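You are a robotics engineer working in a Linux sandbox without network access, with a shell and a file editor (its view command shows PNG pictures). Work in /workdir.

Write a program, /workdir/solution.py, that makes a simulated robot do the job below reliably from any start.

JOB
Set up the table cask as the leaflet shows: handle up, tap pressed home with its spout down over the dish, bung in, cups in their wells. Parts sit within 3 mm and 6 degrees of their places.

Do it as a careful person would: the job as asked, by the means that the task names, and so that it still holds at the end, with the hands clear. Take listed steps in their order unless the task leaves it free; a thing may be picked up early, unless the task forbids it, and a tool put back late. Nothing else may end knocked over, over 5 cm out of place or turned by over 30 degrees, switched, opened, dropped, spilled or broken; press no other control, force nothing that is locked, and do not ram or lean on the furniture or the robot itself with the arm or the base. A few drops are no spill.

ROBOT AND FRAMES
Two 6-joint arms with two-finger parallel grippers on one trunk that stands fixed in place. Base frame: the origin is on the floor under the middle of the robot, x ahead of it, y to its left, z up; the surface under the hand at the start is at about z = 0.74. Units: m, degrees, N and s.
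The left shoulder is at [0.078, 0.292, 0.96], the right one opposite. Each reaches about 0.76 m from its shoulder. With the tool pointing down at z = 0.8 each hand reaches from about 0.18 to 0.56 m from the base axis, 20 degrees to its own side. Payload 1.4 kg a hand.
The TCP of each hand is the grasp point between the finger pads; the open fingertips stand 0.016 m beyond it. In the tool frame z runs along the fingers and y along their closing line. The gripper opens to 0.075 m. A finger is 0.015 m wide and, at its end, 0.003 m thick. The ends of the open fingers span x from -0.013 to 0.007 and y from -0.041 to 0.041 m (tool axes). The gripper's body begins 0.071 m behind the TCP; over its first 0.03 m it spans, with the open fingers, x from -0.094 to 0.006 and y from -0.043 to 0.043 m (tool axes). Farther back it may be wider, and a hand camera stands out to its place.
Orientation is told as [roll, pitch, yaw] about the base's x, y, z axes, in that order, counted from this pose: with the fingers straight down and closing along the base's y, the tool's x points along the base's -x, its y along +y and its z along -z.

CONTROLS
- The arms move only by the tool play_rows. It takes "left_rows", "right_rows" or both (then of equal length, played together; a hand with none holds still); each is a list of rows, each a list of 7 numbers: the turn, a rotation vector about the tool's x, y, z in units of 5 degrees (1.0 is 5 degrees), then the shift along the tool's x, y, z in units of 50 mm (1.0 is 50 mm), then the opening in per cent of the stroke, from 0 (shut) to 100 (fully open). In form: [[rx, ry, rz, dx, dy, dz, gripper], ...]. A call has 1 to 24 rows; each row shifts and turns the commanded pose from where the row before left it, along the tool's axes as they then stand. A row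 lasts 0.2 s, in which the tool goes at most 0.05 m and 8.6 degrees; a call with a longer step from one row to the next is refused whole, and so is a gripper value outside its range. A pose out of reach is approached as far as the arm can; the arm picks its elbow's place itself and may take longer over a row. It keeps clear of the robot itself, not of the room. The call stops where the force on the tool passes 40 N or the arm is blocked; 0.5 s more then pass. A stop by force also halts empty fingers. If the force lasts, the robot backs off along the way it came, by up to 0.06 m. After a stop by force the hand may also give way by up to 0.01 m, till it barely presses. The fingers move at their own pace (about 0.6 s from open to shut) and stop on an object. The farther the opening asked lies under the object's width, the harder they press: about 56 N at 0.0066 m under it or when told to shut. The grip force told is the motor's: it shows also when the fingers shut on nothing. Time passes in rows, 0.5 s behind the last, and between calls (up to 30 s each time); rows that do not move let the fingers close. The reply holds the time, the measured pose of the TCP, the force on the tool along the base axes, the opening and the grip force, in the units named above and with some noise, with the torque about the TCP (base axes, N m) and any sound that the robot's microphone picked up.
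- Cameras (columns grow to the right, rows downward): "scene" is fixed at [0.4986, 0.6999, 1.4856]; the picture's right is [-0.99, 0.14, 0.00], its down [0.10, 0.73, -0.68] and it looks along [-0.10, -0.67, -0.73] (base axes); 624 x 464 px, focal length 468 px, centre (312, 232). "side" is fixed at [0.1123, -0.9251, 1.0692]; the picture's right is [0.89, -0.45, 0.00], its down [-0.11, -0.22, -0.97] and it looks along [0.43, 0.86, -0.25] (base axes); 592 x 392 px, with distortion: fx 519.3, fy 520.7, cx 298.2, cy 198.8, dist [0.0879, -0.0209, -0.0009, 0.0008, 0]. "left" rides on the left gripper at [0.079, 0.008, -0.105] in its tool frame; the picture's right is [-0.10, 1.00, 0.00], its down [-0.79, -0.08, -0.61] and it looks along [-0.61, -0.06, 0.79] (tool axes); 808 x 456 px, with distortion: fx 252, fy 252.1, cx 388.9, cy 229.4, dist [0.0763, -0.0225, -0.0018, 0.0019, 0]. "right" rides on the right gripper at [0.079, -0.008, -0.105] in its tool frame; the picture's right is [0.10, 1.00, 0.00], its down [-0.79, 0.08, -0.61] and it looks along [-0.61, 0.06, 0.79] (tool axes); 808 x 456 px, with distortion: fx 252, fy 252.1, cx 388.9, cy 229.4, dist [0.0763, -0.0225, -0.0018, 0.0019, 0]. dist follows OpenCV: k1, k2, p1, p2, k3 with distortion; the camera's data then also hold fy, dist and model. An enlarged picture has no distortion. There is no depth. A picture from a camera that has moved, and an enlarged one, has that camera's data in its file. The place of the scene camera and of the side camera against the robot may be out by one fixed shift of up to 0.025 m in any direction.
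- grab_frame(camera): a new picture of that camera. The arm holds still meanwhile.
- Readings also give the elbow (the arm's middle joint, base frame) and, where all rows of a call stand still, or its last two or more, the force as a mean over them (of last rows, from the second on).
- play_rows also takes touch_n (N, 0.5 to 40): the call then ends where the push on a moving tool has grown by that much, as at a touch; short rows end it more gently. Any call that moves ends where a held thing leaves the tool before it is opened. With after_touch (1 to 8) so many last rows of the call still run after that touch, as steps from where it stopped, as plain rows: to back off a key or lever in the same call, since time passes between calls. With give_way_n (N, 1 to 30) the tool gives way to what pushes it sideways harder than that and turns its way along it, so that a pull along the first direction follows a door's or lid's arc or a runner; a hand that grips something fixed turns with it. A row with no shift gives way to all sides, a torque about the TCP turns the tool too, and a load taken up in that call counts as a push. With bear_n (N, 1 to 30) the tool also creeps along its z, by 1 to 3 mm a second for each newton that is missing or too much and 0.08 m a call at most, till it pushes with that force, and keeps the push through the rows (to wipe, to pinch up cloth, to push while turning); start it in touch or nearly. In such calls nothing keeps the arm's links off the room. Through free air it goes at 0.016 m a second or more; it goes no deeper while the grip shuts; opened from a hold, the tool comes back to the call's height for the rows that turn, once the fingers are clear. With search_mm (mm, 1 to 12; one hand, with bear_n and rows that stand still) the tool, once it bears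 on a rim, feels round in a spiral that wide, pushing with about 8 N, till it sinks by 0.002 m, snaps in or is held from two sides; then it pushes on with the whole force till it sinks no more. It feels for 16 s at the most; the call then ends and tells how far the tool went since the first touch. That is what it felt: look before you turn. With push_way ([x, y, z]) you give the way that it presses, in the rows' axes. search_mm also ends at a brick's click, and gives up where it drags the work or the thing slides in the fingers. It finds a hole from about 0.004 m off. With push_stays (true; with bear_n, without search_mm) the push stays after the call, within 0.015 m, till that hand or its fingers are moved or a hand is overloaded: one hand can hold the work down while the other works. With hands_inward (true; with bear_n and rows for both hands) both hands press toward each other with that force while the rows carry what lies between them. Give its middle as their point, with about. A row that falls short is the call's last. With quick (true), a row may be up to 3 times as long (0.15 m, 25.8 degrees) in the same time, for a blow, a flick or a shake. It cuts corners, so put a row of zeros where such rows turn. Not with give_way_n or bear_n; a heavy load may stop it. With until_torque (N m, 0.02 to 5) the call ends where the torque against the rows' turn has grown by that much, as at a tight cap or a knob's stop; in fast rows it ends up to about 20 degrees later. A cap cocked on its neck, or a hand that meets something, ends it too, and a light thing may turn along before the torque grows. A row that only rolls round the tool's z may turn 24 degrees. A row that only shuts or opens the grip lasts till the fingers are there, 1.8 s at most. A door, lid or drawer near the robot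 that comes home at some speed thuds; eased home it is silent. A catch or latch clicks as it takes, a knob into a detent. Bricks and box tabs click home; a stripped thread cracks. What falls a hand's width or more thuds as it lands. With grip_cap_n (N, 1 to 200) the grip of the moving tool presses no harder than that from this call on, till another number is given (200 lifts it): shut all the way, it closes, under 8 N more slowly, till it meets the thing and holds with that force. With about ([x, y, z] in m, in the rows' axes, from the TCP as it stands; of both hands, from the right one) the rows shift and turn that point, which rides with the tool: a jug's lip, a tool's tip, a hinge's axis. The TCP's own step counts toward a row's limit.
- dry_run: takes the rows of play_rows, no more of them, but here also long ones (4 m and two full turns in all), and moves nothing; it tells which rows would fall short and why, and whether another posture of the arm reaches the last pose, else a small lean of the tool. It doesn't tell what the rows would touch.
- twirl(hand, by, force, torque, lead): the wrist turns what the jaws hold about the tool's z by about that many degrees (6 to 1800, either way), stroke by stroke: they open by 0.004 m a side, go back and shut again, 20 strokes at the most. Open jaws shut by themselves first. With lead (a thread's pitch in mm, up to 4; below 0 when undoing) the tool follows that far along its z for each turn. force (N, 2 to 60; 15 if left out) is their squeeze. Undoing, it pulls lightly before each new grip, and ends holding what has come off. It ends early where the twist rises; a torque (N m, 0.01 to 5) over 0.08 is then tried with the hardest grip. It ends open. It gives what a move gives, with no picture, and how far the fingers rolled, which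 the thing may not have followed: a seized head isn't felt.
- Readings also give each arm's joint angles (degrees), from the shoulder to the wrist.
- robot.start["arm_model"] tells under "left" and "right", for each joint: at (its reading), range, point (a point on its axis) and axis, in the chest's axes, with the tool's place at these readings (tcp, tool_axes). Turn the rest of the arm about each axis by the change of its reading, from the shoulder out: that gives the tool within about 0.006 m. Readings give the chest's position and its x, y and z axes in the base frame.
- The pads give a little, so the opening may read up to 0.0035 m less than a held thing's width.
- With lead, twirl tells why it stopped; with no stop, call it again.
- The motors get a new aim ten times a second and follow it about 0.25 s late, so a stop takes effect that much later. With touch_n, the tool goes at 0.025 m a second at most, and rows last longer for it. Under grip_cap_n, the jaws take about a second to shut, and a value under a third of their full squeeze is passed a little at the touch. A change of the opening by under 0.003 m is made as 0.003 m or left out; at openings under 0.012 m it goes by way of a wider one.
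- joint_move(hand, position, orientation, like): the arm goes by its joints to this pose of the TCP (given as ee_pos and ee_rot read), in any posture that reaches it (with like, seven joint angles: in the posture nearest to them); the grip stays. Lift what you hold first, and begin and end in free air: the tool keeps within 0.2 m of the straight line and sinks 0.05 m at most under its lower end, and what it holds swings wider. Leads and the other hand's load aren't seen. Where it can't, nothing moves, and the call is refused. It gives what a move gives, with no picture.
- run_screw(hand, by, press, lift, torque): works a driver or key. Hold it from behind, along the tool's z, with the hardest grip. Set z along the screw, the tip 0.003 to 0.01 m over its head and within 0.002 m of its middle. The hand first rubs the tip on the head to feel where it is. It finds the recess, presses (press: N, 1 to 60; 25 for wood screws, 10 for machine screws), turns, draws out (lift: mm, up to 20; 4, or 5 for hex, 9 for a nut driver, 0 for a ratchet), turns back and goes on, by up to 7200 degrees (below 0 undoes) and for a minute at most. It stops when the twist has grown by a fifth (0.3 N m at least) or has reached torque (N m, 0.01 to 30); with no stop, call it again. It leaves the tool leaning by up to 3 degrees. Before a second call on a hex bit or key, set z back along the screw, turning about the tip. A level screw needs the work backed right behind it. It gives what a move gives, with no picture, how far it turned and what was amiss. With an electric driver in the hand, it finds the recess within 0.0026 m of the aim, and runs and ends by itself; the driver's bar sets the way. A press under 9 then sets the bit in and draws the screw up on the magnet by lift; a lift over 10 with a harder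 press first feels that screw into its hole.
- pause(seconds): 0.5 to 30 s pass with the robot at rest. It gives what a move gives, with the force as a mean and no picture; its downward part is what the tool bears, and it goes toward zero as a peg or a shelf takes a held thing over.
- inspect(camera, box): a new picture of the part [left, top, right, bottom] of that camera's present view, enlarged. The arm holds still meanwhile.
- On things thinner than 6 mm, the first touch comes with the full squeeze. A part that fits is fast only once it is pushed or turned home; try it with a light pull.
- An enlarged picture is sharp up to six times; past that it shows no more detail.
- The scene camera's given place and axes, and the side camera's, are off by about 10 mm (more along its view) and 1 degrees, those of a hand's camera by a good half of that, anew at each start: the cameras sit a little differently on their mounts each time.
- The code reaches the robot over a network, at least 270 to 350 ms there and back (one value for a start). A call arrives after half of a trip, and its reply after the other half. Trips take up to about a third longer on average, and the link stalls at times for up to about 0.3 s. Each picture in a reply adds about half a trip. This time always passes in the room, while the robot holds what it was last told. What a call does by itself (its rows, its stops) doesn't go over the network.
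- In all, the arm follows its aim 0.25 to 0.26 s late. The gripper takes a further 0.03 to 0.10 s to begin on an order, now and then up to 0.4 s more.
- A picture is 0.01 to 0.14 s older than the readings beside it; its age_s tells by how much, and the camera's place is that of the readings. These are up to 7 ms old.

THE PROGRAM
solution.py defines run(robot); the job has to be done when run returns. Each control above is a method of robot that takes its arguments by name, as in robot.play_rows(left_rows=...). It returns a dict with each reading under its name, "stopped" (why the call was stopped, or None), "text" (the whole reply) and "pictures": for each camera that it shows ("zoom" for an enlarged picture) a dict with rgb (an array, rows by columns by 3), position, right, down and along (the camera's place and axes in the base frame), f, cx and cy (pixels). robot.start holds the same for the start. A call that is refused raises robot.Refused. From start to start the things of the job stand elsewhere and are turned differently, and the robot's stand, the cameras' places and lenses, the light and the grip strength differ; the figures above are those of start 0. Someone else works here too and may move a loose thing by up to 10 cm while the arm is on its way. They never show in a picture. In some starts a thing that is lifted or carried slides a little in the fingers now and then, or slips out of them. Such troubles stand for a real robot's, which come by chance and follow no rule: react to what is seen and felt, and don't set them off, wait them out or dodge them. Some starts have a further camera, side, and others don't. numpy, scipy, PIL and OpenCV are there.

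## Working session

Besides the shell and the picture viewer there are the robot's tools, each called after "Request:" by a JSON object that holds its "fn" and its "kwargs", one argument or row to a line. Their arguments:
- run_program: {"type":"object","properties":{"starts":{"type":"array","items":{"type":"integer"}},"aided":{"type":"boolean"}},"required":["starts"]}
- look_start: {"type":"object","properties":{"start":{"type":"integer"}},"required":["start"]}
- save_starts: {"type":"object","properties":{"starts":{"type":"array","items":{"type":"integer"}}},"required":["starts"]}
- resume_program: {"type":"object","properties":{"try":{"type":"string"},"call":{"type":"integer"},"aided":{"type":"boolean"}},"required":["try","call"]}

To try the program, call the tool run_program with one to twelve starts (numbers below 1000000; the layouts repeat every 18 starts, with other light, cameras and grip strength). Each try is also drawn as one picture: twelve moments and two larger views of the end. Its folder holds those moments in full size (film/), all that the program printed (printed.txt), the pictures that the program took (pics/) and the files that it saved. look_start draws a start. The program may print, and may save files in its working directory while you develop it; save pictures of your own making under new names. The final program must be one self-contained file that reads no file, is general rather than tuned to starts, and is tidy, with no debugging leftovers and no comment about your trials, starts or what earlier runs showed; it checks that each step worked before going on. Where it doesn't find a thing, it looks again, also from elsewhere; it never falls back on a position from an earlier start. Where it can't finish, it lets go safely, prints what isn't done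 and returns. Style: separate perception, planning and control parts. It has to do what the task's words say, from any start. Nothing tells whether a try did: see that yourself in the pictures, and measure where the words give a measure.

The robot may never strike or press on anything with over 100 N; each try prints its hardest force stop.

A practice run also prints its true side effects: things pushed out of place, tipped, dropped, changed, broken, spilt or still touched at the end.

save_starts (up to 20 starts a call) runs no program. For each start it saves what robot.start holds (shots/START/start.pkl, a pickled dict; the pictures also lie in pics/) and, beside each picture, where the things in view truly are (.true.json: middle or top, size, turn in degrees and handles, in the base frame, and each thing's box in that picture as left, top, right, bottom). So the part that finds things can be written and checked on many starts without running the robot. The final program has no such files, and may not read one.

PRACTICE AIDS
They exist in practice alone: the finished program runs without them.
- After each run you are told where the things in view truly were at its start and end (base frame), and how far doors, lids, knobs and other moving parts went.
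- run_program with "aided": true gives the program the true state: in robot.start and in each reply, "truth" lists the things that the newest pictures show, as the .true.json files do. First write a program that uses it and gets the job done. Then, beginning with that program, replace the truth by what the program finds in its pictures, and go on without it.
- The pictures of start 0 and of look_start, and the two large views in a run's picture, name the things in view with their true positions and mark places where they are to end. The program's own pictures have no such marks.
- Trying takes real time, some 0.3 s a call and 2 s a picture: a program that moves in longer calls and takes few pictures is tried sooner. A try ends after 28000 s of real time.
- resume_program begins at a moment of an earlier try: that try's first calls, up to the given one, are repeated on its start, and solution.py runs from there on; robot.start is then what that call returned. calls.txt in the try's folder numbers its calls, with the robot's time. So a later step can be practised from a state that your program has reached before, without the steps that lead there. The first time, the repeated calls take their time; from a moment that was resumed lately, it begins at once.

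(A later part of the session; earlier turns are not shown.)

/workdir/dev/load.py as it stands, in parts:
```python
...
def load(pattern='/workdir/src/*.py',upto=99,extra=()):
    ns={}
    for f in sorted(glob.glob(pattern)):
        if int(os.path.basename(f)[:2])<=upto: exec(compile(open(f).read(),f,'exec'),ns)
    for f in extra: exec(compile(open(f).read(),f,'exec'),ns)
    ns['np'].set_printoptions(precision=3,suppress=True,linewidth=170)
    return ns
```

```bash
cd /workdir && cat src/40_world.py src/45_eyes.py; cat dev/load.py dev/calib.py mont.py
```

```text
# ======================================================================================
# Perception: one Kalman filter for where the cameras, the hands and the things truly are
# ======================================================================================

class Guess:
    """An uncertain pose. slope tells its small motion for each number of the filter."""

    __array_ufunc__ = None

    def __init__(self, T, slope):
        self.T, self.slope = T, slope

    def __matmul__(self, other):
        if isinstance(other, Guess):
            return Guess(self.T @ other.T, adjoint(inverse(other.T)) @ self.slope + other.slope)
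        return Guess(self.T @ other, adjoint(inverse(other)) @ self.slope)

    def inverse(self):
        return Guess(inverse(self.T), -adjoint(self.T) @ self.slope)


class Block:
    """Six numbers of the filter, which correct a pose or six joint angles."""

    def __init__(self, value, first):
        self.value = value
        self.span = slice(first, first + 6)
        self.slope = np.eye(6, Filter.SIZE, first)

    def guess(self):
        return Guess(self.value, self.slope)

    def correct(self, step):
        self.value = self.value @ twist_pose(step) if self.value.ndim == 2 else self.value + step


class Filter:
    SIZE = 6 * 28
    FIT_FLOOR = spread(0.12, 0.06)

    def __init__(self):
        self.cov = np.zeros((self.SIZE, self.SIZE))
        self.blocks = []

    def add(self, value, cov):
        self.blocks.append(Block(value, 6 * len(self.blocks)))
        self.reset(self.blocks[-1], value, cov)
        return self.blocks[-1]

    def reset(self, block, value, cov):
        block.value = value
        self.cov[block.span] = self.cov[:, block.span] = 0
        self.cov[block.span, block.span] = cov

    def assign(self, block, guess):
        rows = guess.slope @ self.cov
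        block.value = guess.T
        self.cov[block.span], self.cov[:, block.span] = rows, rows.T
        self.cov[block.span, block.span] = rows @ guess.slope.T

    def loosen(self, block, cov):
        self.cov[block.span, block.span] += cov

    def fade(self, block, kept, deviation):
        """Keeps a share of each of a block's numbers and lets the rest be drawn anew."""
        block.value = block.value * kept
        self.cov[block.span] *= kept[:, None]
        self.cov[:, block.span] *= kept
        self.loosen(block, np.diag((1 - kept ** 2) * deviation ** 2))

    def cov_of(self, guess):
        return guess.slope @ self.cov @ guess.slope.T

    def learn(self, guess, T, weight, pull=np.zeros(6)):
        """Takes in that the guessed pose was found at T, with weight and pull as in Fit."""
        damp = np.linalg.inv(np.eye(6) + weight @ self.FIT_FLOOR)
        pull = damp @ (weight @ pose_twist(inverse(guess.T) @ T) + pull)
        weight = damp @ weight
        shared = self.cov @ guess.slope.T
        gain = shared @ np.linalg.inv(np.eye(6) + weight @ guess.slope @ shared)
        step = gain @ pull
        self.cov -= gain @ weight @ shared.T
        self.cov = (self.cov + self.cov.T) / 2
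        for block in self.blocks:
            block.correct(step[block.span])


class Limb:
    """What is known about one arm: its readings, and how its true pose differs from them."""

    PLAY = np.array([0.22, 0, 0, 0.03, 0.06, 0.05]) * DEG
    WANDER = np.array([0.1, 0.06, 0.06, 0.14, 0.14, 0.1]) * DEG

    def __init__(self, name, filter_, start):
        self.name, self.filter = name, filter_
        self.sign = 1 if name == 'right' else -1
        points = start['arm_model'][name]['point']
        self.root = shift(np.round(np.add(start['chest position'], [*points[0][:2], points[1][2]]), 3))
        self.base = filter_.add(self.root @ at(3, 0, 0) @ spin(Y, -0.9 * DEG),
                                spread((9, 6, 3), (0.25, 0.25, 0.3)))
        self.zero = filter_.add(np.array([0, 0.35, 0.25, 0, 0, 0]) * DEG,
                                np.diag(np.array([0.5, 0.4, 0.4, 2.2, 2, 2.4]) * DEG) ** 2)
        self.wander = filter_.add(np.zeros(6), np.diag(self.WANDER ** 2))
        self.slack = np.zeros(6)
        self.held = None
        self.reading = self.read(start)
        self.note(start)

    def read_tool(self, reply):
        R = Rotation.from_euler('xyz', reply[self.name + '_ee_rot'], degrees=True).as_matrix()
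        return pose(R * [-1, 1, -1], reply[self.name + '_ee_pos'])

    def read(self, reply):
        """Joint angles as read, made finer with the reading of the tool's place."""
        a = reply[self.name + '_joint angles']
        q = np.array([self.sign * a[0], a[1], a[3], a[4], self.sign * (a[5] - 90), self.sign * a[6]]) * DEG
        frames = self.root @ link_frames(q)
        J = jacobian(frames, frames[6, :3, 3])[:3]
        miss = np.subtract(reply[self.name + '_ee_pos'], frames[6, :3, 3])
        return q + J.T @ np.linalg.solve(J @ J.T + 0.05 ** 2 * np.eye(3), miss)

    def note(self, reply, passed=()):
        """Takes new readings, reached by way of the joint angles passed."""
        change = np.zeros(6)
        for q in [*passed, self.read(reply)]:
            step = q - self.reading
            slack = np.clip(self.slack - step, -self.PLAY, self.PLAY)
            change += norm(step) / (40 * DEG) + abs(slack - self.slack) / (0.8 * DEG)
            self.reading, self.slack = q, slack
        self.filter.fade(self.wander, np.exp(-change), self.WANDER)
        self.opening = reply[self.name + '_grip_width']

    def load_torques(self, frames):
        if self.held is None:
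            return np.zeros(frames.shape[:-3] + (6,))
        centre = apply(self.held.place.value, self.held.kind.middle)
        point = frames[..., 6, :3, :3] @ centre + frames[..., 6, :3, 3]
        return joint_torques(frames, point, self.held.kind.mass * GRAVITY)

    def error(self, q):
        """True joint angles less their readings, play apart, at about the angles q."""
        frames = link_frames(q)
        return self.zero.value + self.wander.value + sag(own_weight(frames) + self.load_torques(frames))

    @property
    def q(self):
        return self.reading + self.slack + self.error(self.reading)

    def frames(self, q=None):
        return self.base.value @ link_frames(self.q if q is None else q)

    @property
    def tool(self):
        return self.frames()[6]

    def guess(self):
        frames = link_frames(self.q)
        J = adjoint(pose(frames[6, :3, :3].T)) @ jacobian(frames, frames[6, :3, 3])
        return self.base.guess() @ Guess(frames[6], J @ (self.zero.slope + self.wander.slope))

    def solve(self, tool):
        """True joint angles for true tool poses."""
        return joint_angles(inverse(self.base.value) @ tool)

    def margin(self, q):
        """How far the joints are from their limits; below zero where q can't be reached."""
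        q = q - self.zero.value
        return np.nan_to_num(np.minimum(q - JOINT_LOW, JOINT_HIGH - q).min(-1), nan=-1)


class Thing:
    """A thing on the table or, with its place given from the tool, in a hand."""

    def __init__(self, kind, filter_):
        self.kind, self.filter = kind, filter_
        self.place = filter_.add(np.eye(4), np.zeros((6, 6)))
        self.known = False
        self.limb = None

    def guess(self):
        return self.place.guess() if self.limb is None else self.limb.guess() @ self.place.guess()

    @property
    def T(self):
        return self.place.value if self.limb is None else self.limb.tool @ self.place.value

    @property
    def middle(self):
        return apply(self.T, self.kind.middle)

    def own_cov(self, T, shifts, turns):
        """Covariance of a motion about the middle along the axes that T is given in."""
        A = adjoint(inverse(T) @ shift(apply(T, self.kind.middle)))
        cov = A @ spread(shifts, turns) @ A.T
        if self.kind.round:
            cov[5] = cov[:, 5] = 0
        return cov

    def put(self, T, shifts, turns):
        """Starts afresh from the pose T; the deviations are in millimetres and degrees."""
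        self.let_go()
        self.known = True
        self.filter.reset(self.place, T, self.own_cov(T, shifts, turns))

    def loosen(self, shifts, turns):
        self.filter.loosen(self.place, self.own_cov(self.place.value, shifts, turns))

    def take(self, limb):
        self.filter.assign(self.place, limb.guess().inverse() @ self.guess())
        self.limb, limb.held = limb, self

    def let_go(self):
        if self.limb is not None:
            self.filter.assign(self.place, self.guess())
            self.limb.held = None
            self.limb = None


class Camera:
    def __init__(self, name, data, filter_, limb=None, limb_told=np.eye(4)):
        self.name, self.limb = name, limb
        self.size = np.array(data['rgb'].shape[1::-1])
        self.f, self.centre = data['f'], np.array([data['cx'], data['cy']])
        self.bend = data.get('dist', (0, 0))[:2]
        told = inverse(limb_told) @ Picture(data).told
        self.mount = filter_.add(told, spread(5, 0.5) if limb else spread((16, 16, 20), 0.8))

    def guess(self):
        return self.mount.guess() if self.limb is None else self.limb.guess() @ self.mount.guess()

    @property
    def T(self):
        return self.mount.value if self.limb is None else self.limb.tool @ self.mount.value

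    def pixels(self, points):
        """Where points in the camera's frame are in its whole picture."""
        xy = points[..., :2] / np.maximum(points[..., 2:], 0.01)
        r2 = np.minimum(np.sum(xy ** 2, -1, keepdims=True), 3)
        return xy * (1 + self.bend[0] * r2 + self.bend[1] * r2 ** 2) * self.f + self.centre

    def holds(self, points):
        pixels = self.pixels(points)
        return np.all((pixels > 0) & (pixels < self.size), -1) & (points[..., 2] > 0.03)

    def box_around(self, points):
        """The least sharp box of the picture's own shape around points in the camera's frame."""
        pixels = np.clip(self.pixels(points), 0, self.size)
        low, high = pixels.min(0), pixels.max(0)
        size = np.floor(self.size * np.clip(((high - low) / self.size).max(), 1 / 6, 1))
        corner = np.floor(np.clip((low + high - size) / 2, 0, self.size - size))
        return [int(v) for v in (*corner, *(corner + size))]


class World:
    KIT = [PLINTH, LEAFLET, CASK, RACK, BLOCK, SADDLE, SADDLE, DISH, TAP, BUNG, CUP, CUP, CUP, CUP]

    def __init__(self, start):
        self.filter = Filter()
        self.limbs = [Limb(name, self.filter, start) for name in ('left', 'right')]
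        self.hand_cameras = {limb: Camera(limb.name, start['pictures'][limb.name], self.filter, limb,
                                          limb.read_tool(start)) for limb in self.limbs}
        self.fixed_cameras = [Camera(name, start['pictures'][name], self.filter)
                              for name in ('scene', 'side') if name in start['pictures']]
        self.cameras = self.fixed_cameras + list(self.hand_cameras.values())
        self.things = [Thing(kind, self.filter) for kind in self.KIT]

    def all(self, kind):
        return [thing for thing in self.things if thing.kind is kind]

    def one(self, kind):
        return self.all(kind)[0]

    def known(self):
        return [thing for thing in self.things if thing.known]

    def other(self, limb):
        return self.limbs[self.limbs[0] is limb]

    def screens(self, camera, view=None):
        """A function that gives all that stands before the camera, one thing left out.

        With view, a hand camera's pose, its own arm is left out too.
        """
        C = inverse(camera.T if view is None else view)
        triangles = {thing: apply(C @ thing.T, thing.kind.mesh.triangles) for thing in self.known()}
        triangles[TRUNK] = apply(C, TRUNK.mesh.triangles)
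        balls = []
        for limb in self.limbs:
            own = limb is camera.limb
            frames = C @ limb.frames()
            hand = finger_mesh(limb.opening + 2 * MM * (limb.held is not None)) + CARRIAGE
            triangles[limb] = apply(inverse(camera.mount.value) if own else frames[6], hand.triangles)
            if not own or view is None:
                balls.append(np.c_[ball_centres(frames), BALL_RADII][BALL_LINKS < (3 if own else 7)])

        def screen(thing=None):
            return Screen(np.concatenate([t for key, t in triangles.items() if key is not thing]),
                          np.concatenate(balls))
        return screen


# ======================================================================================
# Perception: measuring things that are about where they are thought to be
# ======================================================================================

GOOD_MATCH = 0.6
CUBE = np.array(list(itertools.product((-1, 1), repeat=3)))


class Eyes:
    def __init__(self, robot, world):
        self.robot, self.world, self.filter = robot, world, world.filter
        self.rng = np.random.default_rng(0)

    def zoom(self, camera, points=None):
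        """A picture of these points of the room, or of all that the camera sees."""
        box_ = [0, 0, *map(int, camera.size)]
        if points is not None:
            box_ = camera.box_around(apply(inverse(camera.T), points))
        return Picture(self.robot.inspect(camera=camera.name, box=box_)['pictures']['zoom'])

    def find_mount(self, limb):
        """Learns how the hand's camera sits from the edges of its own empty fingers."""
        camera = self.world.hand_cameras[limb]
        fingers = finger_mesh(limb.opening, FINGER[3:])
        reach = apply(limb.tool, fingers.ends.reshape(-1, 3))
        picture = self.zoom(camera, np.concatenate([reach + corner * 12 * MM for corner in CUBE]))
        guess = camera.mount.guess().inverse()
        fit = fit_mesh(fingers, picture, guess.T, self.filter.cov_of(guess), None, self.rng)
        if fit and fit.match > GOOD_MATCH:
            self.filter.learn(guess, fit.T, fit.weight / 4, fit.pull / 4)
            return True
        return False

    def fit(self, thing, camera, picture, screen):
        guess = camera.guess().inverse() @ thing.guess()
        return guess, fit_mesh(thing.kind.mesh, picture, guess.T, self.filter.cov_of(guess), screen, self.rng)

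    def measure(self, camera, picture, wanted=()):
        """Learns from the things in a picture. Gives the match of each that is well in sight."""
        matches = {}
        screen = self.world.screens(camera)
        for thing in self.world.known():
            if thing not in wanted and thing.kind not in (PLINTH, CASK, SADDLE):
                continue
            T = inverse(camera.T) @ thing.T
            points = apply(T, thing.kind.points)
            if not np.any(picture.holds(picture.project(points)) & (points[:, 2] > 0)):
                continue
            outline = Outline(thing.kind.mesh, T, picture, screen(thing))
            if outline.length < 90 or outline.share < (0.3 if thing.kind.radius < 0.04 else 0.08):
                continue
            guess, fit = self.fit(thing, camera, picture, screen(thing))
            matches[thing] = fit.match if fit else 0
            if matches[thing] > GOOD_MATCH:
                self.filter.learn(guess, fit.T, fit.weight, fit.pull)
                screen = self.world.screens(camera)
        return matches

    def in_sight(self, camera, thing, view=None):
        """The share of a thing that a camera sees, or would see from the pose view."""
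        points = apply(inverse(camera.T if view is None else view) @ thing.T, thing.kind.points)
        return np.mean(camera.holds(points) & ~self.world.screens(camera, view)(thing).hides(points))

    def look(self, thing, also=(), spot=None, cameras=None):
        """Measures a thing, and its neighbours also, with each camera that sees it.

        The pictures take in the point spot too. Gives the thing's match in each of them.
        """
        matches = []
        for camera in cameras or self.world.cameras:
            if self.in_sight(camera, thing) < 0.15:
                continue
            guess = camera.guess().inverse() @ thing.guess()
            rim = 12 * MM + 2.5 * np.sqrt(np.trace(self.filter.cov_of(guess)[:3, :3]))
            points = apply(thing.T, thing.kind.points)
            if spot is not None:
                points = np.r_[points, spot + CUBE * 12 * MM]
            picture = self.zoom(camera, np.concatenate([points + corner * rim for corner in unit(CUBE)]))
            found = self.measure(camera, picture, (thing, *also))
            if thing in found:
                matches.append(found[thing])
        return matches

    def doubt(self, thing, base=None, point=(0, 0, 0)):
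        """Covariance of a point of a thing, in the room's axes, as against the thing base."""
        guess = thing.guess() @ shift(point)
        R = guess.T[:3, :3]
        if base is not None:
            guess = base.guess().inverse() @ guess
        return R @ self.filter.cov_of(guess)[:3, :3] @ R.T
import glob,sys,pickle,json,os
def load(pattern='/workdir/src/*.py',upto=99,extra=()):
    ns={}
    for f in sorted(glob.glob(pattern)):
        if int(os.path.basename(f)[:2])<=upto: exec(compile(open(f).read(),f,'exec'),ns)
    for f in extra: exec(compile(open(f).read(),f,'exec'),ns)
    ns['np'].set_printoptions(precision=3,suppress=True,linewidth=170)
    return ns
import sys; sys.path.insert(0,'/workdir/dev')
from load import *
globals().update(load(upto=30))
exec(open('/workdir/dev/shapes_p.py').read())
import copy
NAMES={'cask plinth':'plinth','cask saddle':'saddle','table cask':'cask','wooden bung':'bung','drip dish':'dish','tasting cup':'cup','brass tap':'tap','tap block':'block','saddle rack':'rack'}
PAR=copy.deepcopy(P0)
if os.path.exists('/workdir/dev/par.json'):
    for k,v in json.load(open('/workdir/dev/par.json')).items(): PAR[k].update({a:b for a,b in v.items() if a in PAR[k]})
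rng=np.random.default_rng(0)
def guesses(t):
    n=NAMES[t['name']]; c=np.array(t['centre']); T=shift(c[0],c[1],TABLE_Z)@spin(Z,t['yaw']*DEG)
    if n=='saddle': return [shift(0,0,0.017)@T]
    if n=='cask': return [T@shift(0,-0.019,0)]
    if n=='bung' and t['tilt']>90: return [T@shift(0,0,0.029)@spin(X,np.pi)]
    if n=='tap': return [shift(c)@spin(Z,a*DEG)@spin(X,90*DEG)@spin(Z,r*DEG)@shift(0,0,-0.0145) for a in range(0,360,15) for r in (78,-78)]
    return [T]
def adj(T):
    R=T[:3,:3]; p=T[:3,3]; A=np.zeros((6,6)); A[:3,:3]=R; A[3:,3:]=R; A[:3,3:]=np.cross(p,R.T).T; return A
def draw(pic,items,scale=1):
    im=np.ascontiguousarray(cv2.resize(pic.rgb,None,fx=scale,fy=scale,interpolation=cv2.INTER_CUBIC))
    for mesh,T,scr in items:
        o=Outline(mesh,T,pic,scr,400)
        if len(o)==0: continue
        off,st=edge_peaks(pic,o,3); good=(st*np.exp(-0.5*off**2)).max(1)>0.15
        for u,g in zip(o.pixels,good): cv2.circle(im,tuple(np.round(((u+0.5)*scale-0.5)*16).astype(int)),12,(0,255,0) if g else (255,0,255),-1,cv2.LINE_AA,4)
    return im
def sheet(ims,out,cols=3):
    from PIL import Image
    h=max(i.shape[0] for i in ims); w=max(i.shape[1] for i in ims)
    W=np.zeros((h*((len(ims)+cols-1)//cols),w*cols,3),'u1')
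    for k,i in enumerate(ims): W[k//cols*h:k//cols*h+i.shape[0],k%cols*w:k%cols*w+i.shape[1]]=i
    Image.fromarray(W).save(out)
def init():
    M={n:make(n,PAR[n]) for n in PAR}; S=[]
    for f in sorted(glob.glob('/workdir/runs/00[45]_start*/zooms.pkl')):
        st,out=pickle.load(open(f,'rb'))
        things=[dict(n=NAMES[t['name']],G=guesses(t),t=t) for t in st['truth']]
        cams={}; pics=[]
        for cam,name,z in out:
            if name not in NAMES: continue
            pic=Picture(z); n=NAMES[name]; k=[i for i,t in enumerate(things) if t['n']==n][0]
            if n=='plinth':
                G=inverse(pic.told)@things[k]['G'][0]; A=adj(inverse(G)); cov=A@np.diag([.012**2]*3+[(1*DEG)**2]*3)@A.T
                fit=fit_mesh(M[n],pic,G,cov,None,rng); fit=fit_mesh(M[n],pic,fit.T,cov*0.05,None,rng)
                cams[cam]=things[k]['G'][0]@inverse(fit.T); print(f,cam,round(fit.match,2),pose_twist(inverse(pic.told)@cams[cam])/np.r_[[MM]*3,[DEG]*3])
            pics.append((cam,pic,k))
        for k,t in enumerate(things):
            t['T']=t['G'][0]
            if t['n']=='tap':
                cam,pic,_=[p for p in pics if p[2]==k][0]
                fits=[fit_mesh(M['tap'],pic,inverse(cams[cam])@G,np.diag([.003**2]*3+[.1**2]*3),None,rng) for G in t['G']]
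                b=max((x for x in fits if x),key=lambda x:x.merit); t['T']=cams[cam]@b.T; print('tap',b.match,t['t']['yaw'],t['T'][:3,2],t['T'][:3,1])
        S.append(dict(things=things,cams=cams,pics=pics,f=f))
    return S
if __name__=='__main__':
    S=init(); pickle.dump([dict(s,pics=[(c,dict(rgb=p.rgb,f=p.f,cx=p.centre[0]+.5,cy=p.centre[1]+.5,right=p.told[:3,0],down=p.told[:3,1],along=p.told[:3,2],position=p.told[:3,3]),k) for c,p,k in s['pics']]) for s in S],open('/tmp/S.pkl','wb'))
    M={n:make(n,PAR[n]) for n in PAR}; s=S[4]
    ims=[]
    for cam,pic,k in s['pics']:
        if cam!='scene': continue
        C=inverse(s['cams'][cam]); items=[]
        for j,t in enumerate(s['things']):
            scr=Screen(np.concatenate([apply(C@u['T'],M[u['n']].triangles) for u in s['things'] if u is not t]))
            items.append((M[t['n']],C@t['T'],scr))
        ims.append(draw(pic,items))
    sheet(ims,'/tmp/a.png')
import sys
from PIL import Image, ImageDraw
def montage(files, out, cols=3, scale=1.0):
    ims=[Image.open(f).convert('RGB') for f in files]
    ims=[im.resize((int(im.width*scale),int(im.height*scale)),Image.LANCZOS) if scale!=1 else im for im in ims]
    w=max(i.width for i in ims); h=max(i.height for i in ims)
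    W=Image.new('RGB',(cols*w,((len(ims)+cols-1)//cols)*h))
    for i,im in enumerate(ims):
        W.paste(im,((i%cols)*w,(i//cols)*h))
        ImageDraw.Draw(W).text(((i%cols)*w+3,(i//cols)*h+3),files[i].split('/')[-1],fill=(255,255,0))
    W.save(out)
if __name__=='__main__':
    montage(sys.argv[4:],sys.argv[1],int(sys.argv[2]),float(sys.argv[3]))
```

View /workdir/start0/pics/000_scene.png

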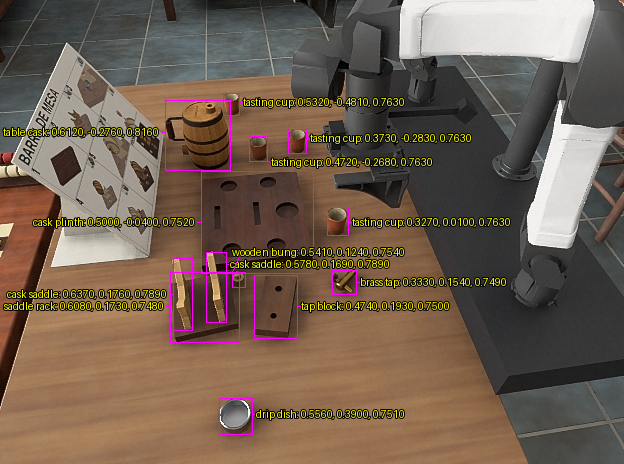

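```bash
cd /workdir && cat dev/kin0.py dev/e6.py dev/e5.py; ls runs runs/001* runs/001*/pics | head -80; cat shots/0/pics/000_scene.true.json | head -60
```

```text
import numpy as np, cv2
from scipy.spatial.transform import Rotation as Ro
D = np.pi/180
DOWN = np.diag([-1.,1,-1])
def rot(v): return Ro.from_rotvec(v).as_matrix()
def rotvec(R): return Ro.from_matrix(R).as_rotvec()
def Rx(a): return rot([a,0,0])
def Ry(a): return rot([0,a,0])
def Rz(a): return rot([0,0,a])
def pose(R=np.eye(3), p=(0,0,0)):
    T=np.eye(4); T[:3,:3]=R; T[:3,3]=p; return T
inv=np.linalg.inv
def unit(v): v=np.asarray(v,float); return v/np.linalg.norm(v)
BASE={'left':np.array([0.06,0.3,0.96]),'right':np.array([0.06,-0.3,0.96])}
SG={'left':-1,'right':1}
def canon(h,a):
    s=SG[h]; return np.array([s*a[0],a[1],a[3],a[4],s*(a[5]-90),s*a[6]])*D
def fk(h,q):
    R1=Rz(q[0]); p=BASE[h]+R1@[0.02,0,0]
    R=R1@Ry(q[1]); p=p+R@[0,0,0.264]
    R=R@Ry(q[2]); p=p+R@[-0.06,0,0.245]
    R=R@Ry(q[3]); p=p+R@[0,0,0.074]
    R=R@Rx(q[4])@Rz(q[5]); p=p+R@[0.044,0,0.1663]
    return pose(R,p)
L2=0.264; L3=np.hypot(0.06,0.245); A3=np.arctan2(0.06,0.245)
def ik(h,T):
    R=T[:3,:3]; W=T[:3,3]-R@[0.044,0,0.1663]-BASE[h]
    az=np.arctan2(W[1],W[0]); M=Rz(-az)@R
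    t=M[:,2]; wy=-np.arcsin(t[1]); p=np.arctan2(t[0],t[2])%(2*np.pi)
    roll=np.arctan2(M[1,0],M[1,1])
    r=np.hypot(W[0],W[1])-0.02-0.074*np.sin(p); z=W[2]-0.074*np.cos(p)
    c=(r*r+z*z-L2*L2-L3*L3)/(2*L2*L3)
    if abs(c)>1: return None
    e=np.arccos(c); sh=np.arctan2(r,z)-np.arctan2(L3*np.sin(e),L2+L3*np.cos(e))
    el=e+A3
    q=np.array([az,sh,el,p-sh-el,wy,roll])
    if abs(q[3])>87*D or abs(wy)>87*D or abs(roll)>117*D or el>174*D or sh>117*D or sh<-87*D: return None
    return q
def read_pose(r,h):
    return pose(Ro.from_euler('xyz',r[h+'_ee_rot'],degrees=True).as_matrix()@DOWN, r[h+'_ee_pos'])
def tool_R(az,tilt,roll=0,side=0):
    return Rz(az)@Ry(np.pi-tilt)@Rx(side)@Rz(roll)
class Hand:
    def __init__(s,robot,h):
        s.robot=robot; s.h=h; s.r=robot.start; s.cmd=read_pose(s.r,h); s.grip=100
    @property
    def T(s): return read_pose(s.r,s.h)
    @property
    def q(s): return canon(s.h,s.r[s.h+'_joint angles'])
    def rows(s,poses):
        out=[]; T=s.cmd
        for P in poses:
            d=inv(T)@P; out.append([*map(float,rotvec(d[:3,:3])/D/5),*map(float,d[:3,3]/0.05),s.grip]); T=P
        return out
    def play(s,poses,**kw):
        for i in range(0,len(poses),24):
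            s.r=s.robot.play_rows(**{s.h+'_rows':s.rows(poses[i:i+24])},**kw); s.cmd=poses[i:i+24][-1]
            if s.r['stopped']: print('STOP',s.r['stopped']); s.cmd=s.T; break
        return s.r
    def line(s,T,step=0.03,ang=7,**kw):
        d=inv(s.cmd)@T; w=rotvec(d[:3,:3])
        n=max(1,int(np.ceil(max(np.linalg.norm(d[:3,3])/step,np.linalg.norm(w)/D/ang))))
        return s.play([s.cmd@pose(rot(w*k/n),d[:3,3]*k/n) for k in range(1,n+1)],**kw)
    def joint(s,T):
        q0=ik(s.h,s.cmd); q1=ik(s.h,T) if T.shape==(4,4) else T
        if q0 is None: q0=s.q
        n=1
        while True:
            P=[s.cmd]+[fk(s.h,q0+(q1-q0)*k/n) for k in range(1,n+1)]
            ds=[inv(a)@b for a,b in zip(P,P[1:])]
            if max(np.linalg.norm(d[:3,3]) for d in ds)<0.04 and max(np.linalg.norm(rotvec(d[:3,:3])) for d in ds)<8*D: break
            n+=1
        return s.play(P[1:])
    def err(s):
        return (s.T[:3,3]-s.cmd[:3,3])*1000, rotvec(s.T[:3,:3]@s.cmd[:3,:3].T)/D
np.set_printoptions(precision=3,suppress=True,linewidth=160)
import pickle
def run(robot):
    h='left'; A=Hand(robot,h); out=[]
    def rec(tag,z=None): out.append((tag,A.cmd,{k:v for k,v in A.r.items() if k not in('pictures','truth')},z))
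    T=pose(tool_R(-0.4,0.3,0),[0.48,0.14,0.92])
    e=Ro.from_matrix(T[:3,:3]@DOWN).as_euler('xyz',degrees=True)
    A.r=robot.joint_move(hand=h,position=T[:3,3].tolist(),orientation=e.tolist()); A.cmd=T; A.r=robot.pause(seconds=1); rec('jm')
    q=ik(h,T); sg=np.array([1,1,-1,-1,1,1])
    def go(a,n=1): q0=ik(h,A.cmd); A.play([fk(h,q0+(q+sg*a*D-q0)*k/n) for k in range(1,n+1)])
    for rep,st in enumerate((.25,.25,1.0,1.0)):
        go(-4,3)
        for a in np.r_[np.arange(-4,4.01,st),np.arange(4-st,-4.01,-st)]: go(a); rec(f'ramp{rep}')
    rng=np.random.default_rng(0)
    for amp in (1.5,3):
      for per in (1,2):
        for k in range(8):
            a=rng.uniform(-2,2); go(a,2); n=20//per
            seq=np.repeat([a+amp*(-1)**i*(1-i/n) for i in range(n)],per)
            q0=ik(h,A.cmd)
            if amp>2: seq=np.r_[a+(seq[0]-a)*.5,seq]
            try: A.play([fk(h,q+sg*(a+(s-a)*np.array([.4,1,1,1,.7,.7]))*D) for s in np.r_[seq,a]])
            except robot.Refused as x: print(x); continue
            A.r=robot.pause(seconds=0.5); rec(f'dith{amp}_{per}')
    pickle.dump((robot.start,out),open('kin.pkl','wb'))
import pickle
def run(robot):
    h='left'; A=Hand(robot,h); out=[]
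    def rec(tag,z=None): out.append((tag,A.cmd,{k:v for k,v in A.r.items() if k not in('pictures','truth')},z))
    T=pose(tool_R(-0.4,0.45,0),[0.46,0.14,0.92])
    e=Ro.from_matrix(T[:3,:3]@DOWN).as_euler('xyz',degrees=True)
    A.r=robot.joint_move(hand=h,position=T[:3,3].tolist(),orientation=e.tolist()); A.cmd=T; rec('jm'); print(A.r['text'])
    for s in (0.5,0.5,0.5,1,2,5,10,30): A.r=robot.pause(seconds=s); rec('creep')
    q=ik(h,T)
    ramp=np.r_[np.arange(0,3.01,.2),np.arange(2.8,-3.01,-.2),np.arange(-2.8,1.01,.2)]
    sg=np.array([1,1,-1,-1,1,1])
    for a in ramp: A.play([fk(h,q+sg*a*D)]); rec('ramp')
    ramp=np.r_[np.arange(1,2.01,.1),np.arange(1.9,-0.51,-.1),np.arange(-.4,2.01,.1)]
    for a in ramp:
        A.play([fk(h,q+(sg+np.array([a-1,0,0,0,0,0]))*D)]); rec('j1',robot.inspect(camera=h,box=[130,40,680,350])['pictures']['zoom'])
    for a in (5,-5,0.5,4,2,3,1):
        A.play([fk(h,q+sg*a*D)]*1 if abs(a)<0 else [fk(h,ik(h,A.cmd)+(q+sg*a*D-ik(h,A.cmd))*k/3) for k in (1,2,3)]); rec('step'); A.r=robot.pause(seconds=0.5); rec('step'); A.r=robot.pause(seconds=1.5); rec('step')
    # push on the table with shut fingers
    A.grip=0
    for tilt in (0.0,0.6):
        T=pose(tool_R(0,tilt,0),[0.30+0.1*tilt,0.40,0.9]); A.joint(T); T=T.copy(); T[2,3]=0.785; A.line(T); rec('pre')
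        for k in range(16):
            T=T.copy(); T[2,3]-=0.004; A.play([T]); A.r=robot.pause(seconds=0.7); rec('push')
        T=T.copy(); T[2,3]=0.9; A.line(T)
    pickle.dump((robot.start,out),open('kin.pkl','wb'))
runs:
002_start5
003_start5
004_start0
004_start12
004_start4
005_start10
005_start13
005_start3
006_start12
007_start1
007_start13
007_start17
007_start9
008_start13
009_start9
{"time_s": 0.0, "things": [{"name": "cask plinth", "centre": [0.5, -0.04, 0.752], "size": [0.26, 0.22, 0.024], "yaw": -90.0, "tilt": 0, "foot_top_z": [0.74, 0.764], "box": [201, 171, 313, 273]}, {"name": "cask saddle", "centre": [0.578, 0.169, 0.789], "size": [0.108, 0.012, 0.084], "yaw": -83.0, "tilt": 0, "foot_top_z": [0.747, 0.831], "box": [206, 252, 226, 322]}, {"name": "cask saddle", "centre": [0.637, 0.176, 0.789], "size": [0.108, 0.012, 0.084], "yaw": -83.0, "tilt": 0, "foot_top_z": [0.747, 0.831], "box": [173, 258, 192, 330]}, {"name": "table cask", "centre": [0.612, -0.276, 0.816], "size": [0.104, 0.142, 0.152], "yaw": -94.0, "tilt": 0, "foot_top_z": [0.74, 0.892], "box": [165, 100, 230, 170]}, {"name": "wooden bung", "centre": [0.541, 0.124, 0.754], "size": [0.022, 0.022, 0.029], "yaw": -147.0, "tilt": 180, "foot_top_z": [0.74, 0.769], "box": [232, 272, 245, 287]}, {"name": "drip dish", "centre": [0.556, 0.39, 0.751], "size": [0.048, 0.048, 0.022], "yaw": -104.0, "tilt": 0, "foot_top_z": [0.74, 0.762], "box": [219, 398, 252, 434]}, {"name": "tasting cup", "centre": [0.327, 0.01, 0.763], "size": [0.044, 0.042, 0.046], "yaw": -10.0, "tilt": 0, "foot_top_z": [0.74, 0.786], "box": [327, 207, 348, 235]}, {"name": "tasting cup", "centre": [0.373, -0.283, 0.763], "size": [0.044, 0.042, 0.046], "yaw": -23.0, "tilt": 0, "foot_top_z": [0.74, 0.786], "box": [288, 129, 306, 153]}, {"name":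 "tasting cup", "centre": [0.472, -0.268, 0.763], "size": [0.044, 0.042, 0.046], "yaw": 157.0, "tilt": 0, "foot_top_z": [0.74, 0.786], "box": [249, 136, 267, 161]}, {"name": "tasting cup", "centre": [0.532, -0.481, 0.763], "size": [0.044, 0.042, 0.046], "yaw": 13.0, "tilt": 0, "foot_top_z": [0.74, 0.786], "box": [223, 93, 239, 115]}, {"name": "brass tap", "centre": [0.333, 0.154, 0.749], "size": [0.024, 0.047, 0.051], "yaw": 134.0, "tilt": 90, "foot_top_z": [0.732, 0.765], "box": [332, 270, 356, 294]}, {"name": "tap block", "centre": [0.474, 0.193, 0.75], "size": [0.12, 0.06, 0.02], "yaw": -105.0, "tilt": 0, "foot_top_z": [0.74, 0.76], "box": [254, 275, 297, 338]}, {"name": "saddle rack", "centre": [0.608, 0.173, 0.748], "size": [0.12, 0.11, 0.017], "yaw": -83.0, "tilt": 0, "foot_top_z": [0.74, 0.757], "box": [170, 272, 239, 342]}]}ls: cannot access 'runs/001*': No such file or directory
ls: cannot access 'runs/001*/pics': No such file or directory
```

```bash
cd /workdir && python - <<'E'
import pickle,glob,json
st=pickle.load(open('shots/0/start.pkl','rb'))
for k,v in st.items():
    if k=='pictures': print(k,{a:list(b) for a,b in v.items()})
    else: print(k,str(v)[:600])
E
tail -30 runs/008*/printed.txt; cat runs/008*/calls.txt | head -20
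```

```text
stopped None
text t: 0.0
left_ee_pos: [0.2859, 0.1721, 1.013]
left_ee_rot: [-0.7, 0.0, -0.1]
left_contact_force: [-0.7, 0.2, 0.4]
left_wrist_torque: [0.0, 0.0, 0.01]
left_grip_width: 0.075
left_gripper_force: 0.1
left_joint angles: [25.0, 5.8, 0.0, 90.9, 82.9, 89.4, 24.9]
left_elbow: [0.102, 0.28, 1.2229]
right_ee_pos: [0.2687, -0.4561, 1.0024]
right_ee_rot: [-0.3, 0.8, -0.7]
right_contact_force: [0.6, 0.1, 0.1]
right_wrist_torque: [0.01, 0.01, -0.01]
right_grip_width: 0.075
right_gripper_force: 0.1
right_joint angles: [-31.4, 6.1, 0.0, 93.2, 81.2, 90.7, -30.7]
right_elbow: [0.1011, -0.325, 1.2231]
chest positi
t 0.0
left_ee_pos [0.2859, 0.1721, 1.013]
left_ee_rot [-0.7, 0.0, -0.1]
left_contact_force [-0.7, 0.2, 0.4]
left_wrist_torque [0.0, 0.0, 0.01]
left_grip_width 0.075
left_gripper_force 0.1
left_joint angles [25.0, 5.8, 0.0, 90.9, 82.9, 89.4, 24.9]
left_elbow [0.102, 0.28, 1.2229]
right_ee_pos [0.2687, -0.4561, 1.0024]
right_ee_rot [-0.3, 0.8, -0.7]
right_contact_force [0.6, 0.1, 0.1]
right_wrist_torque [0.01, 0.01, -0.01]
right_grip_width 0.075
right_gripper_force 0.1
right_joint angles [-31.4, 6.1, 0.0, 93.2, 81.2, 90.7, -30.7]
right_elbow [0.1011, -0.325, 1.2231]
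chest position [0.0002, -0.0001, 0.96]
chest axes [[1.0, 0.0, 0.0], [0.0, 1.0, 0.0], [0.0, 0.0, 1.0]]
pictures {'scene': ['position', 'right', 'down', 'along', 'f', 'cx', 'cy', 'age_s', 'rgb'], 'right': ['position', 'right', 'down', 'along', 'f', 'cx', 'cy', 'fy', 'dist', 'model', 'age_s', 'rgb'], 'left': ['position', 'right', 'down', 'along', 'f', 'cx', 'cy', 'fy', 'dist', 'model', 'age_s', 'rgb'], 'side': ['position', 'right', 'down', 'along', 'f', 'cx', 'cy', 'fy', 'dist', 'model', 'age_s', 'rgb']}
arm_model {'left': {'at': [25.01, 5.83, 0.0, 90.92, 82.91, 89.36, 24.94], 'range': [[-148.0, 173.0], [-88.0, 118.0], [0.0, 0.0], [2.0, 175.0], [-88.0, 88.0], [2.0, 178.0], [-118.0, 118.0]], 'point': [[0.06, 0.3, -0.0409], [0.0781, 0.2915, 0.0], [0.0781, 0.2915, 0.0], [0.1024, 0.2802, 0.2626], [0.3293, 0.1743, 0.2934], [0.3655, 0.1575, 0.2197], [0.3297, 0.1737, 0.1841]], 'axis': [[0.0, 0.0, -1.0], [0.4228, 0.9062, 0.0], [0.0, 0.0, 0.0], [0.4228, 0.9062, 0.0], [0.4228, 0.9062, 0.0], [0.9062, -0.4228, 0.006], [-0.0007, 0.0126, 0.9999]], 'slides': [False, False, False, False, False, False, False], 'tcp': [0
t: 1.1
left_ee_pos: [0.4441, 0.1434, 0.9198]
left_ee_rot: [-1.5, -21.6, -17.7]
left_contact_force: [3.4, 0.4, 1.5]
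left_wrist_torque: [-0.07, 0.11, 0.02]
left_grip_width: 0.075
left_gripper_force: 0.1
left_joint angles: [21.8, 21.9, 0.0, 92.3, 44.1, 90.0, 3.8]
left_elbow: [0.1701, 0.2561, 1.205]
right_ee_pos: [0.2475, -0.482, 0.9595]
right_ee_rot: [0.2, 0.8, -0.4]
right_contact_force: [0.5, 0.7, -0.6]
right_wrist_torque: [0.0, -0.02, 0.01]
right_grip_width: 0.075
right_gripper_force: 0.0
right_joint angles: [-38.1, 5.8, 0.0, 103.3, 71.7, 90.3, -37.7]
right_elbow: [0.0971, -0.3292, 1.223]
chest position: [-0.0, 0.0001, 0.96]
chest axes: [[1.0, 0.0, 0.0], [0.0, 1.0, -0.0001], [0.0, 0.0001, 1.0]]
STOP stopped in row 1 (left hand): the force on the tool passed its limit at 47 N (the readings are from after the stop); the commanded pose is now the measured one
STOP stopped in row 1 (left hand): the force on the tool passed its limit at 53 N (the readings are from after the stop); the commanded pose is now the measured one
STOP stopped in row 1 (left hand): the force on the tool passed its limit at 50 N (the readings are from after the stop); the commanded pose is now the measured one
STOP stopped in row 1 (left hand): the force on the tool passed its limit at 54 N (the readings are from after the stop); the commanded pose is now the measured one
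1 1.1 s joint_move
2 2.6 s pause
3 4.0 s pause
4 5.4 s pause
5 7.2 s pause
6 10.1 s pause
7 16.1 s pause
8 26.9 s pause
9 57.9 s pause
10 59.0 s play_rows
11 60.0 s play_rows
12 61.3 s play_rows
13 62.4 s play_rows
14 63.5 s play_rows
15 64.6 s play_rows
16 65.7 s play_rows
17 66.8 s play_rows
18 67.9 s play_rows
19 69.0 s play_rows
20 70.2 s play_rows
```

```bash
cd /workdir && ls runs/002_start5 runs/002_start5/pics runs/003_start5/pics | head -70; ls /tmp/*.png
```

```text
runs/002_start5:
calls.txt
film
film.png
pics
printed.txt
solution.py

runs/002_start5/pics:
000_left.json
000_left.png
000_right.json
000_right.png
000_scene.json
000_scene.png
000_side.json
000_side.png
001_zoom.json
001_zoom.png
002_zoom.json
002_zoom.png
003_zoom.json
003_zoom.png
004_zoom.json
004_zoom.png
005_zoom.json
005_zoom.png
006_zoom.json
006_zoom.png
007_zoom.json
007_zoom.png
008_zoom.json
008_zoom.png
009_zoom.json
009_zoom.png
010_zoom.json
010_zoom.png
011_zoom.json
011_zoom.png
013_right.json
013_right.png

runs/003_start5/pics:
000_left.json
000_left.png
000_right.json
000_right.png
000_scene.json
000_scene.png
000_side.json
000_side.png
/tmp/a.png
/tmp/b.png
/tmp/m.png
/tmp/m0.png
/tmp/m1.png
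/tmp/m2.png
```

```bash
cd /workdir && python mont.py /tmp/m.png 3 0.8 runs/002_start5/pics/00[1-9]_zoom.png
```

```text
(no output)
```

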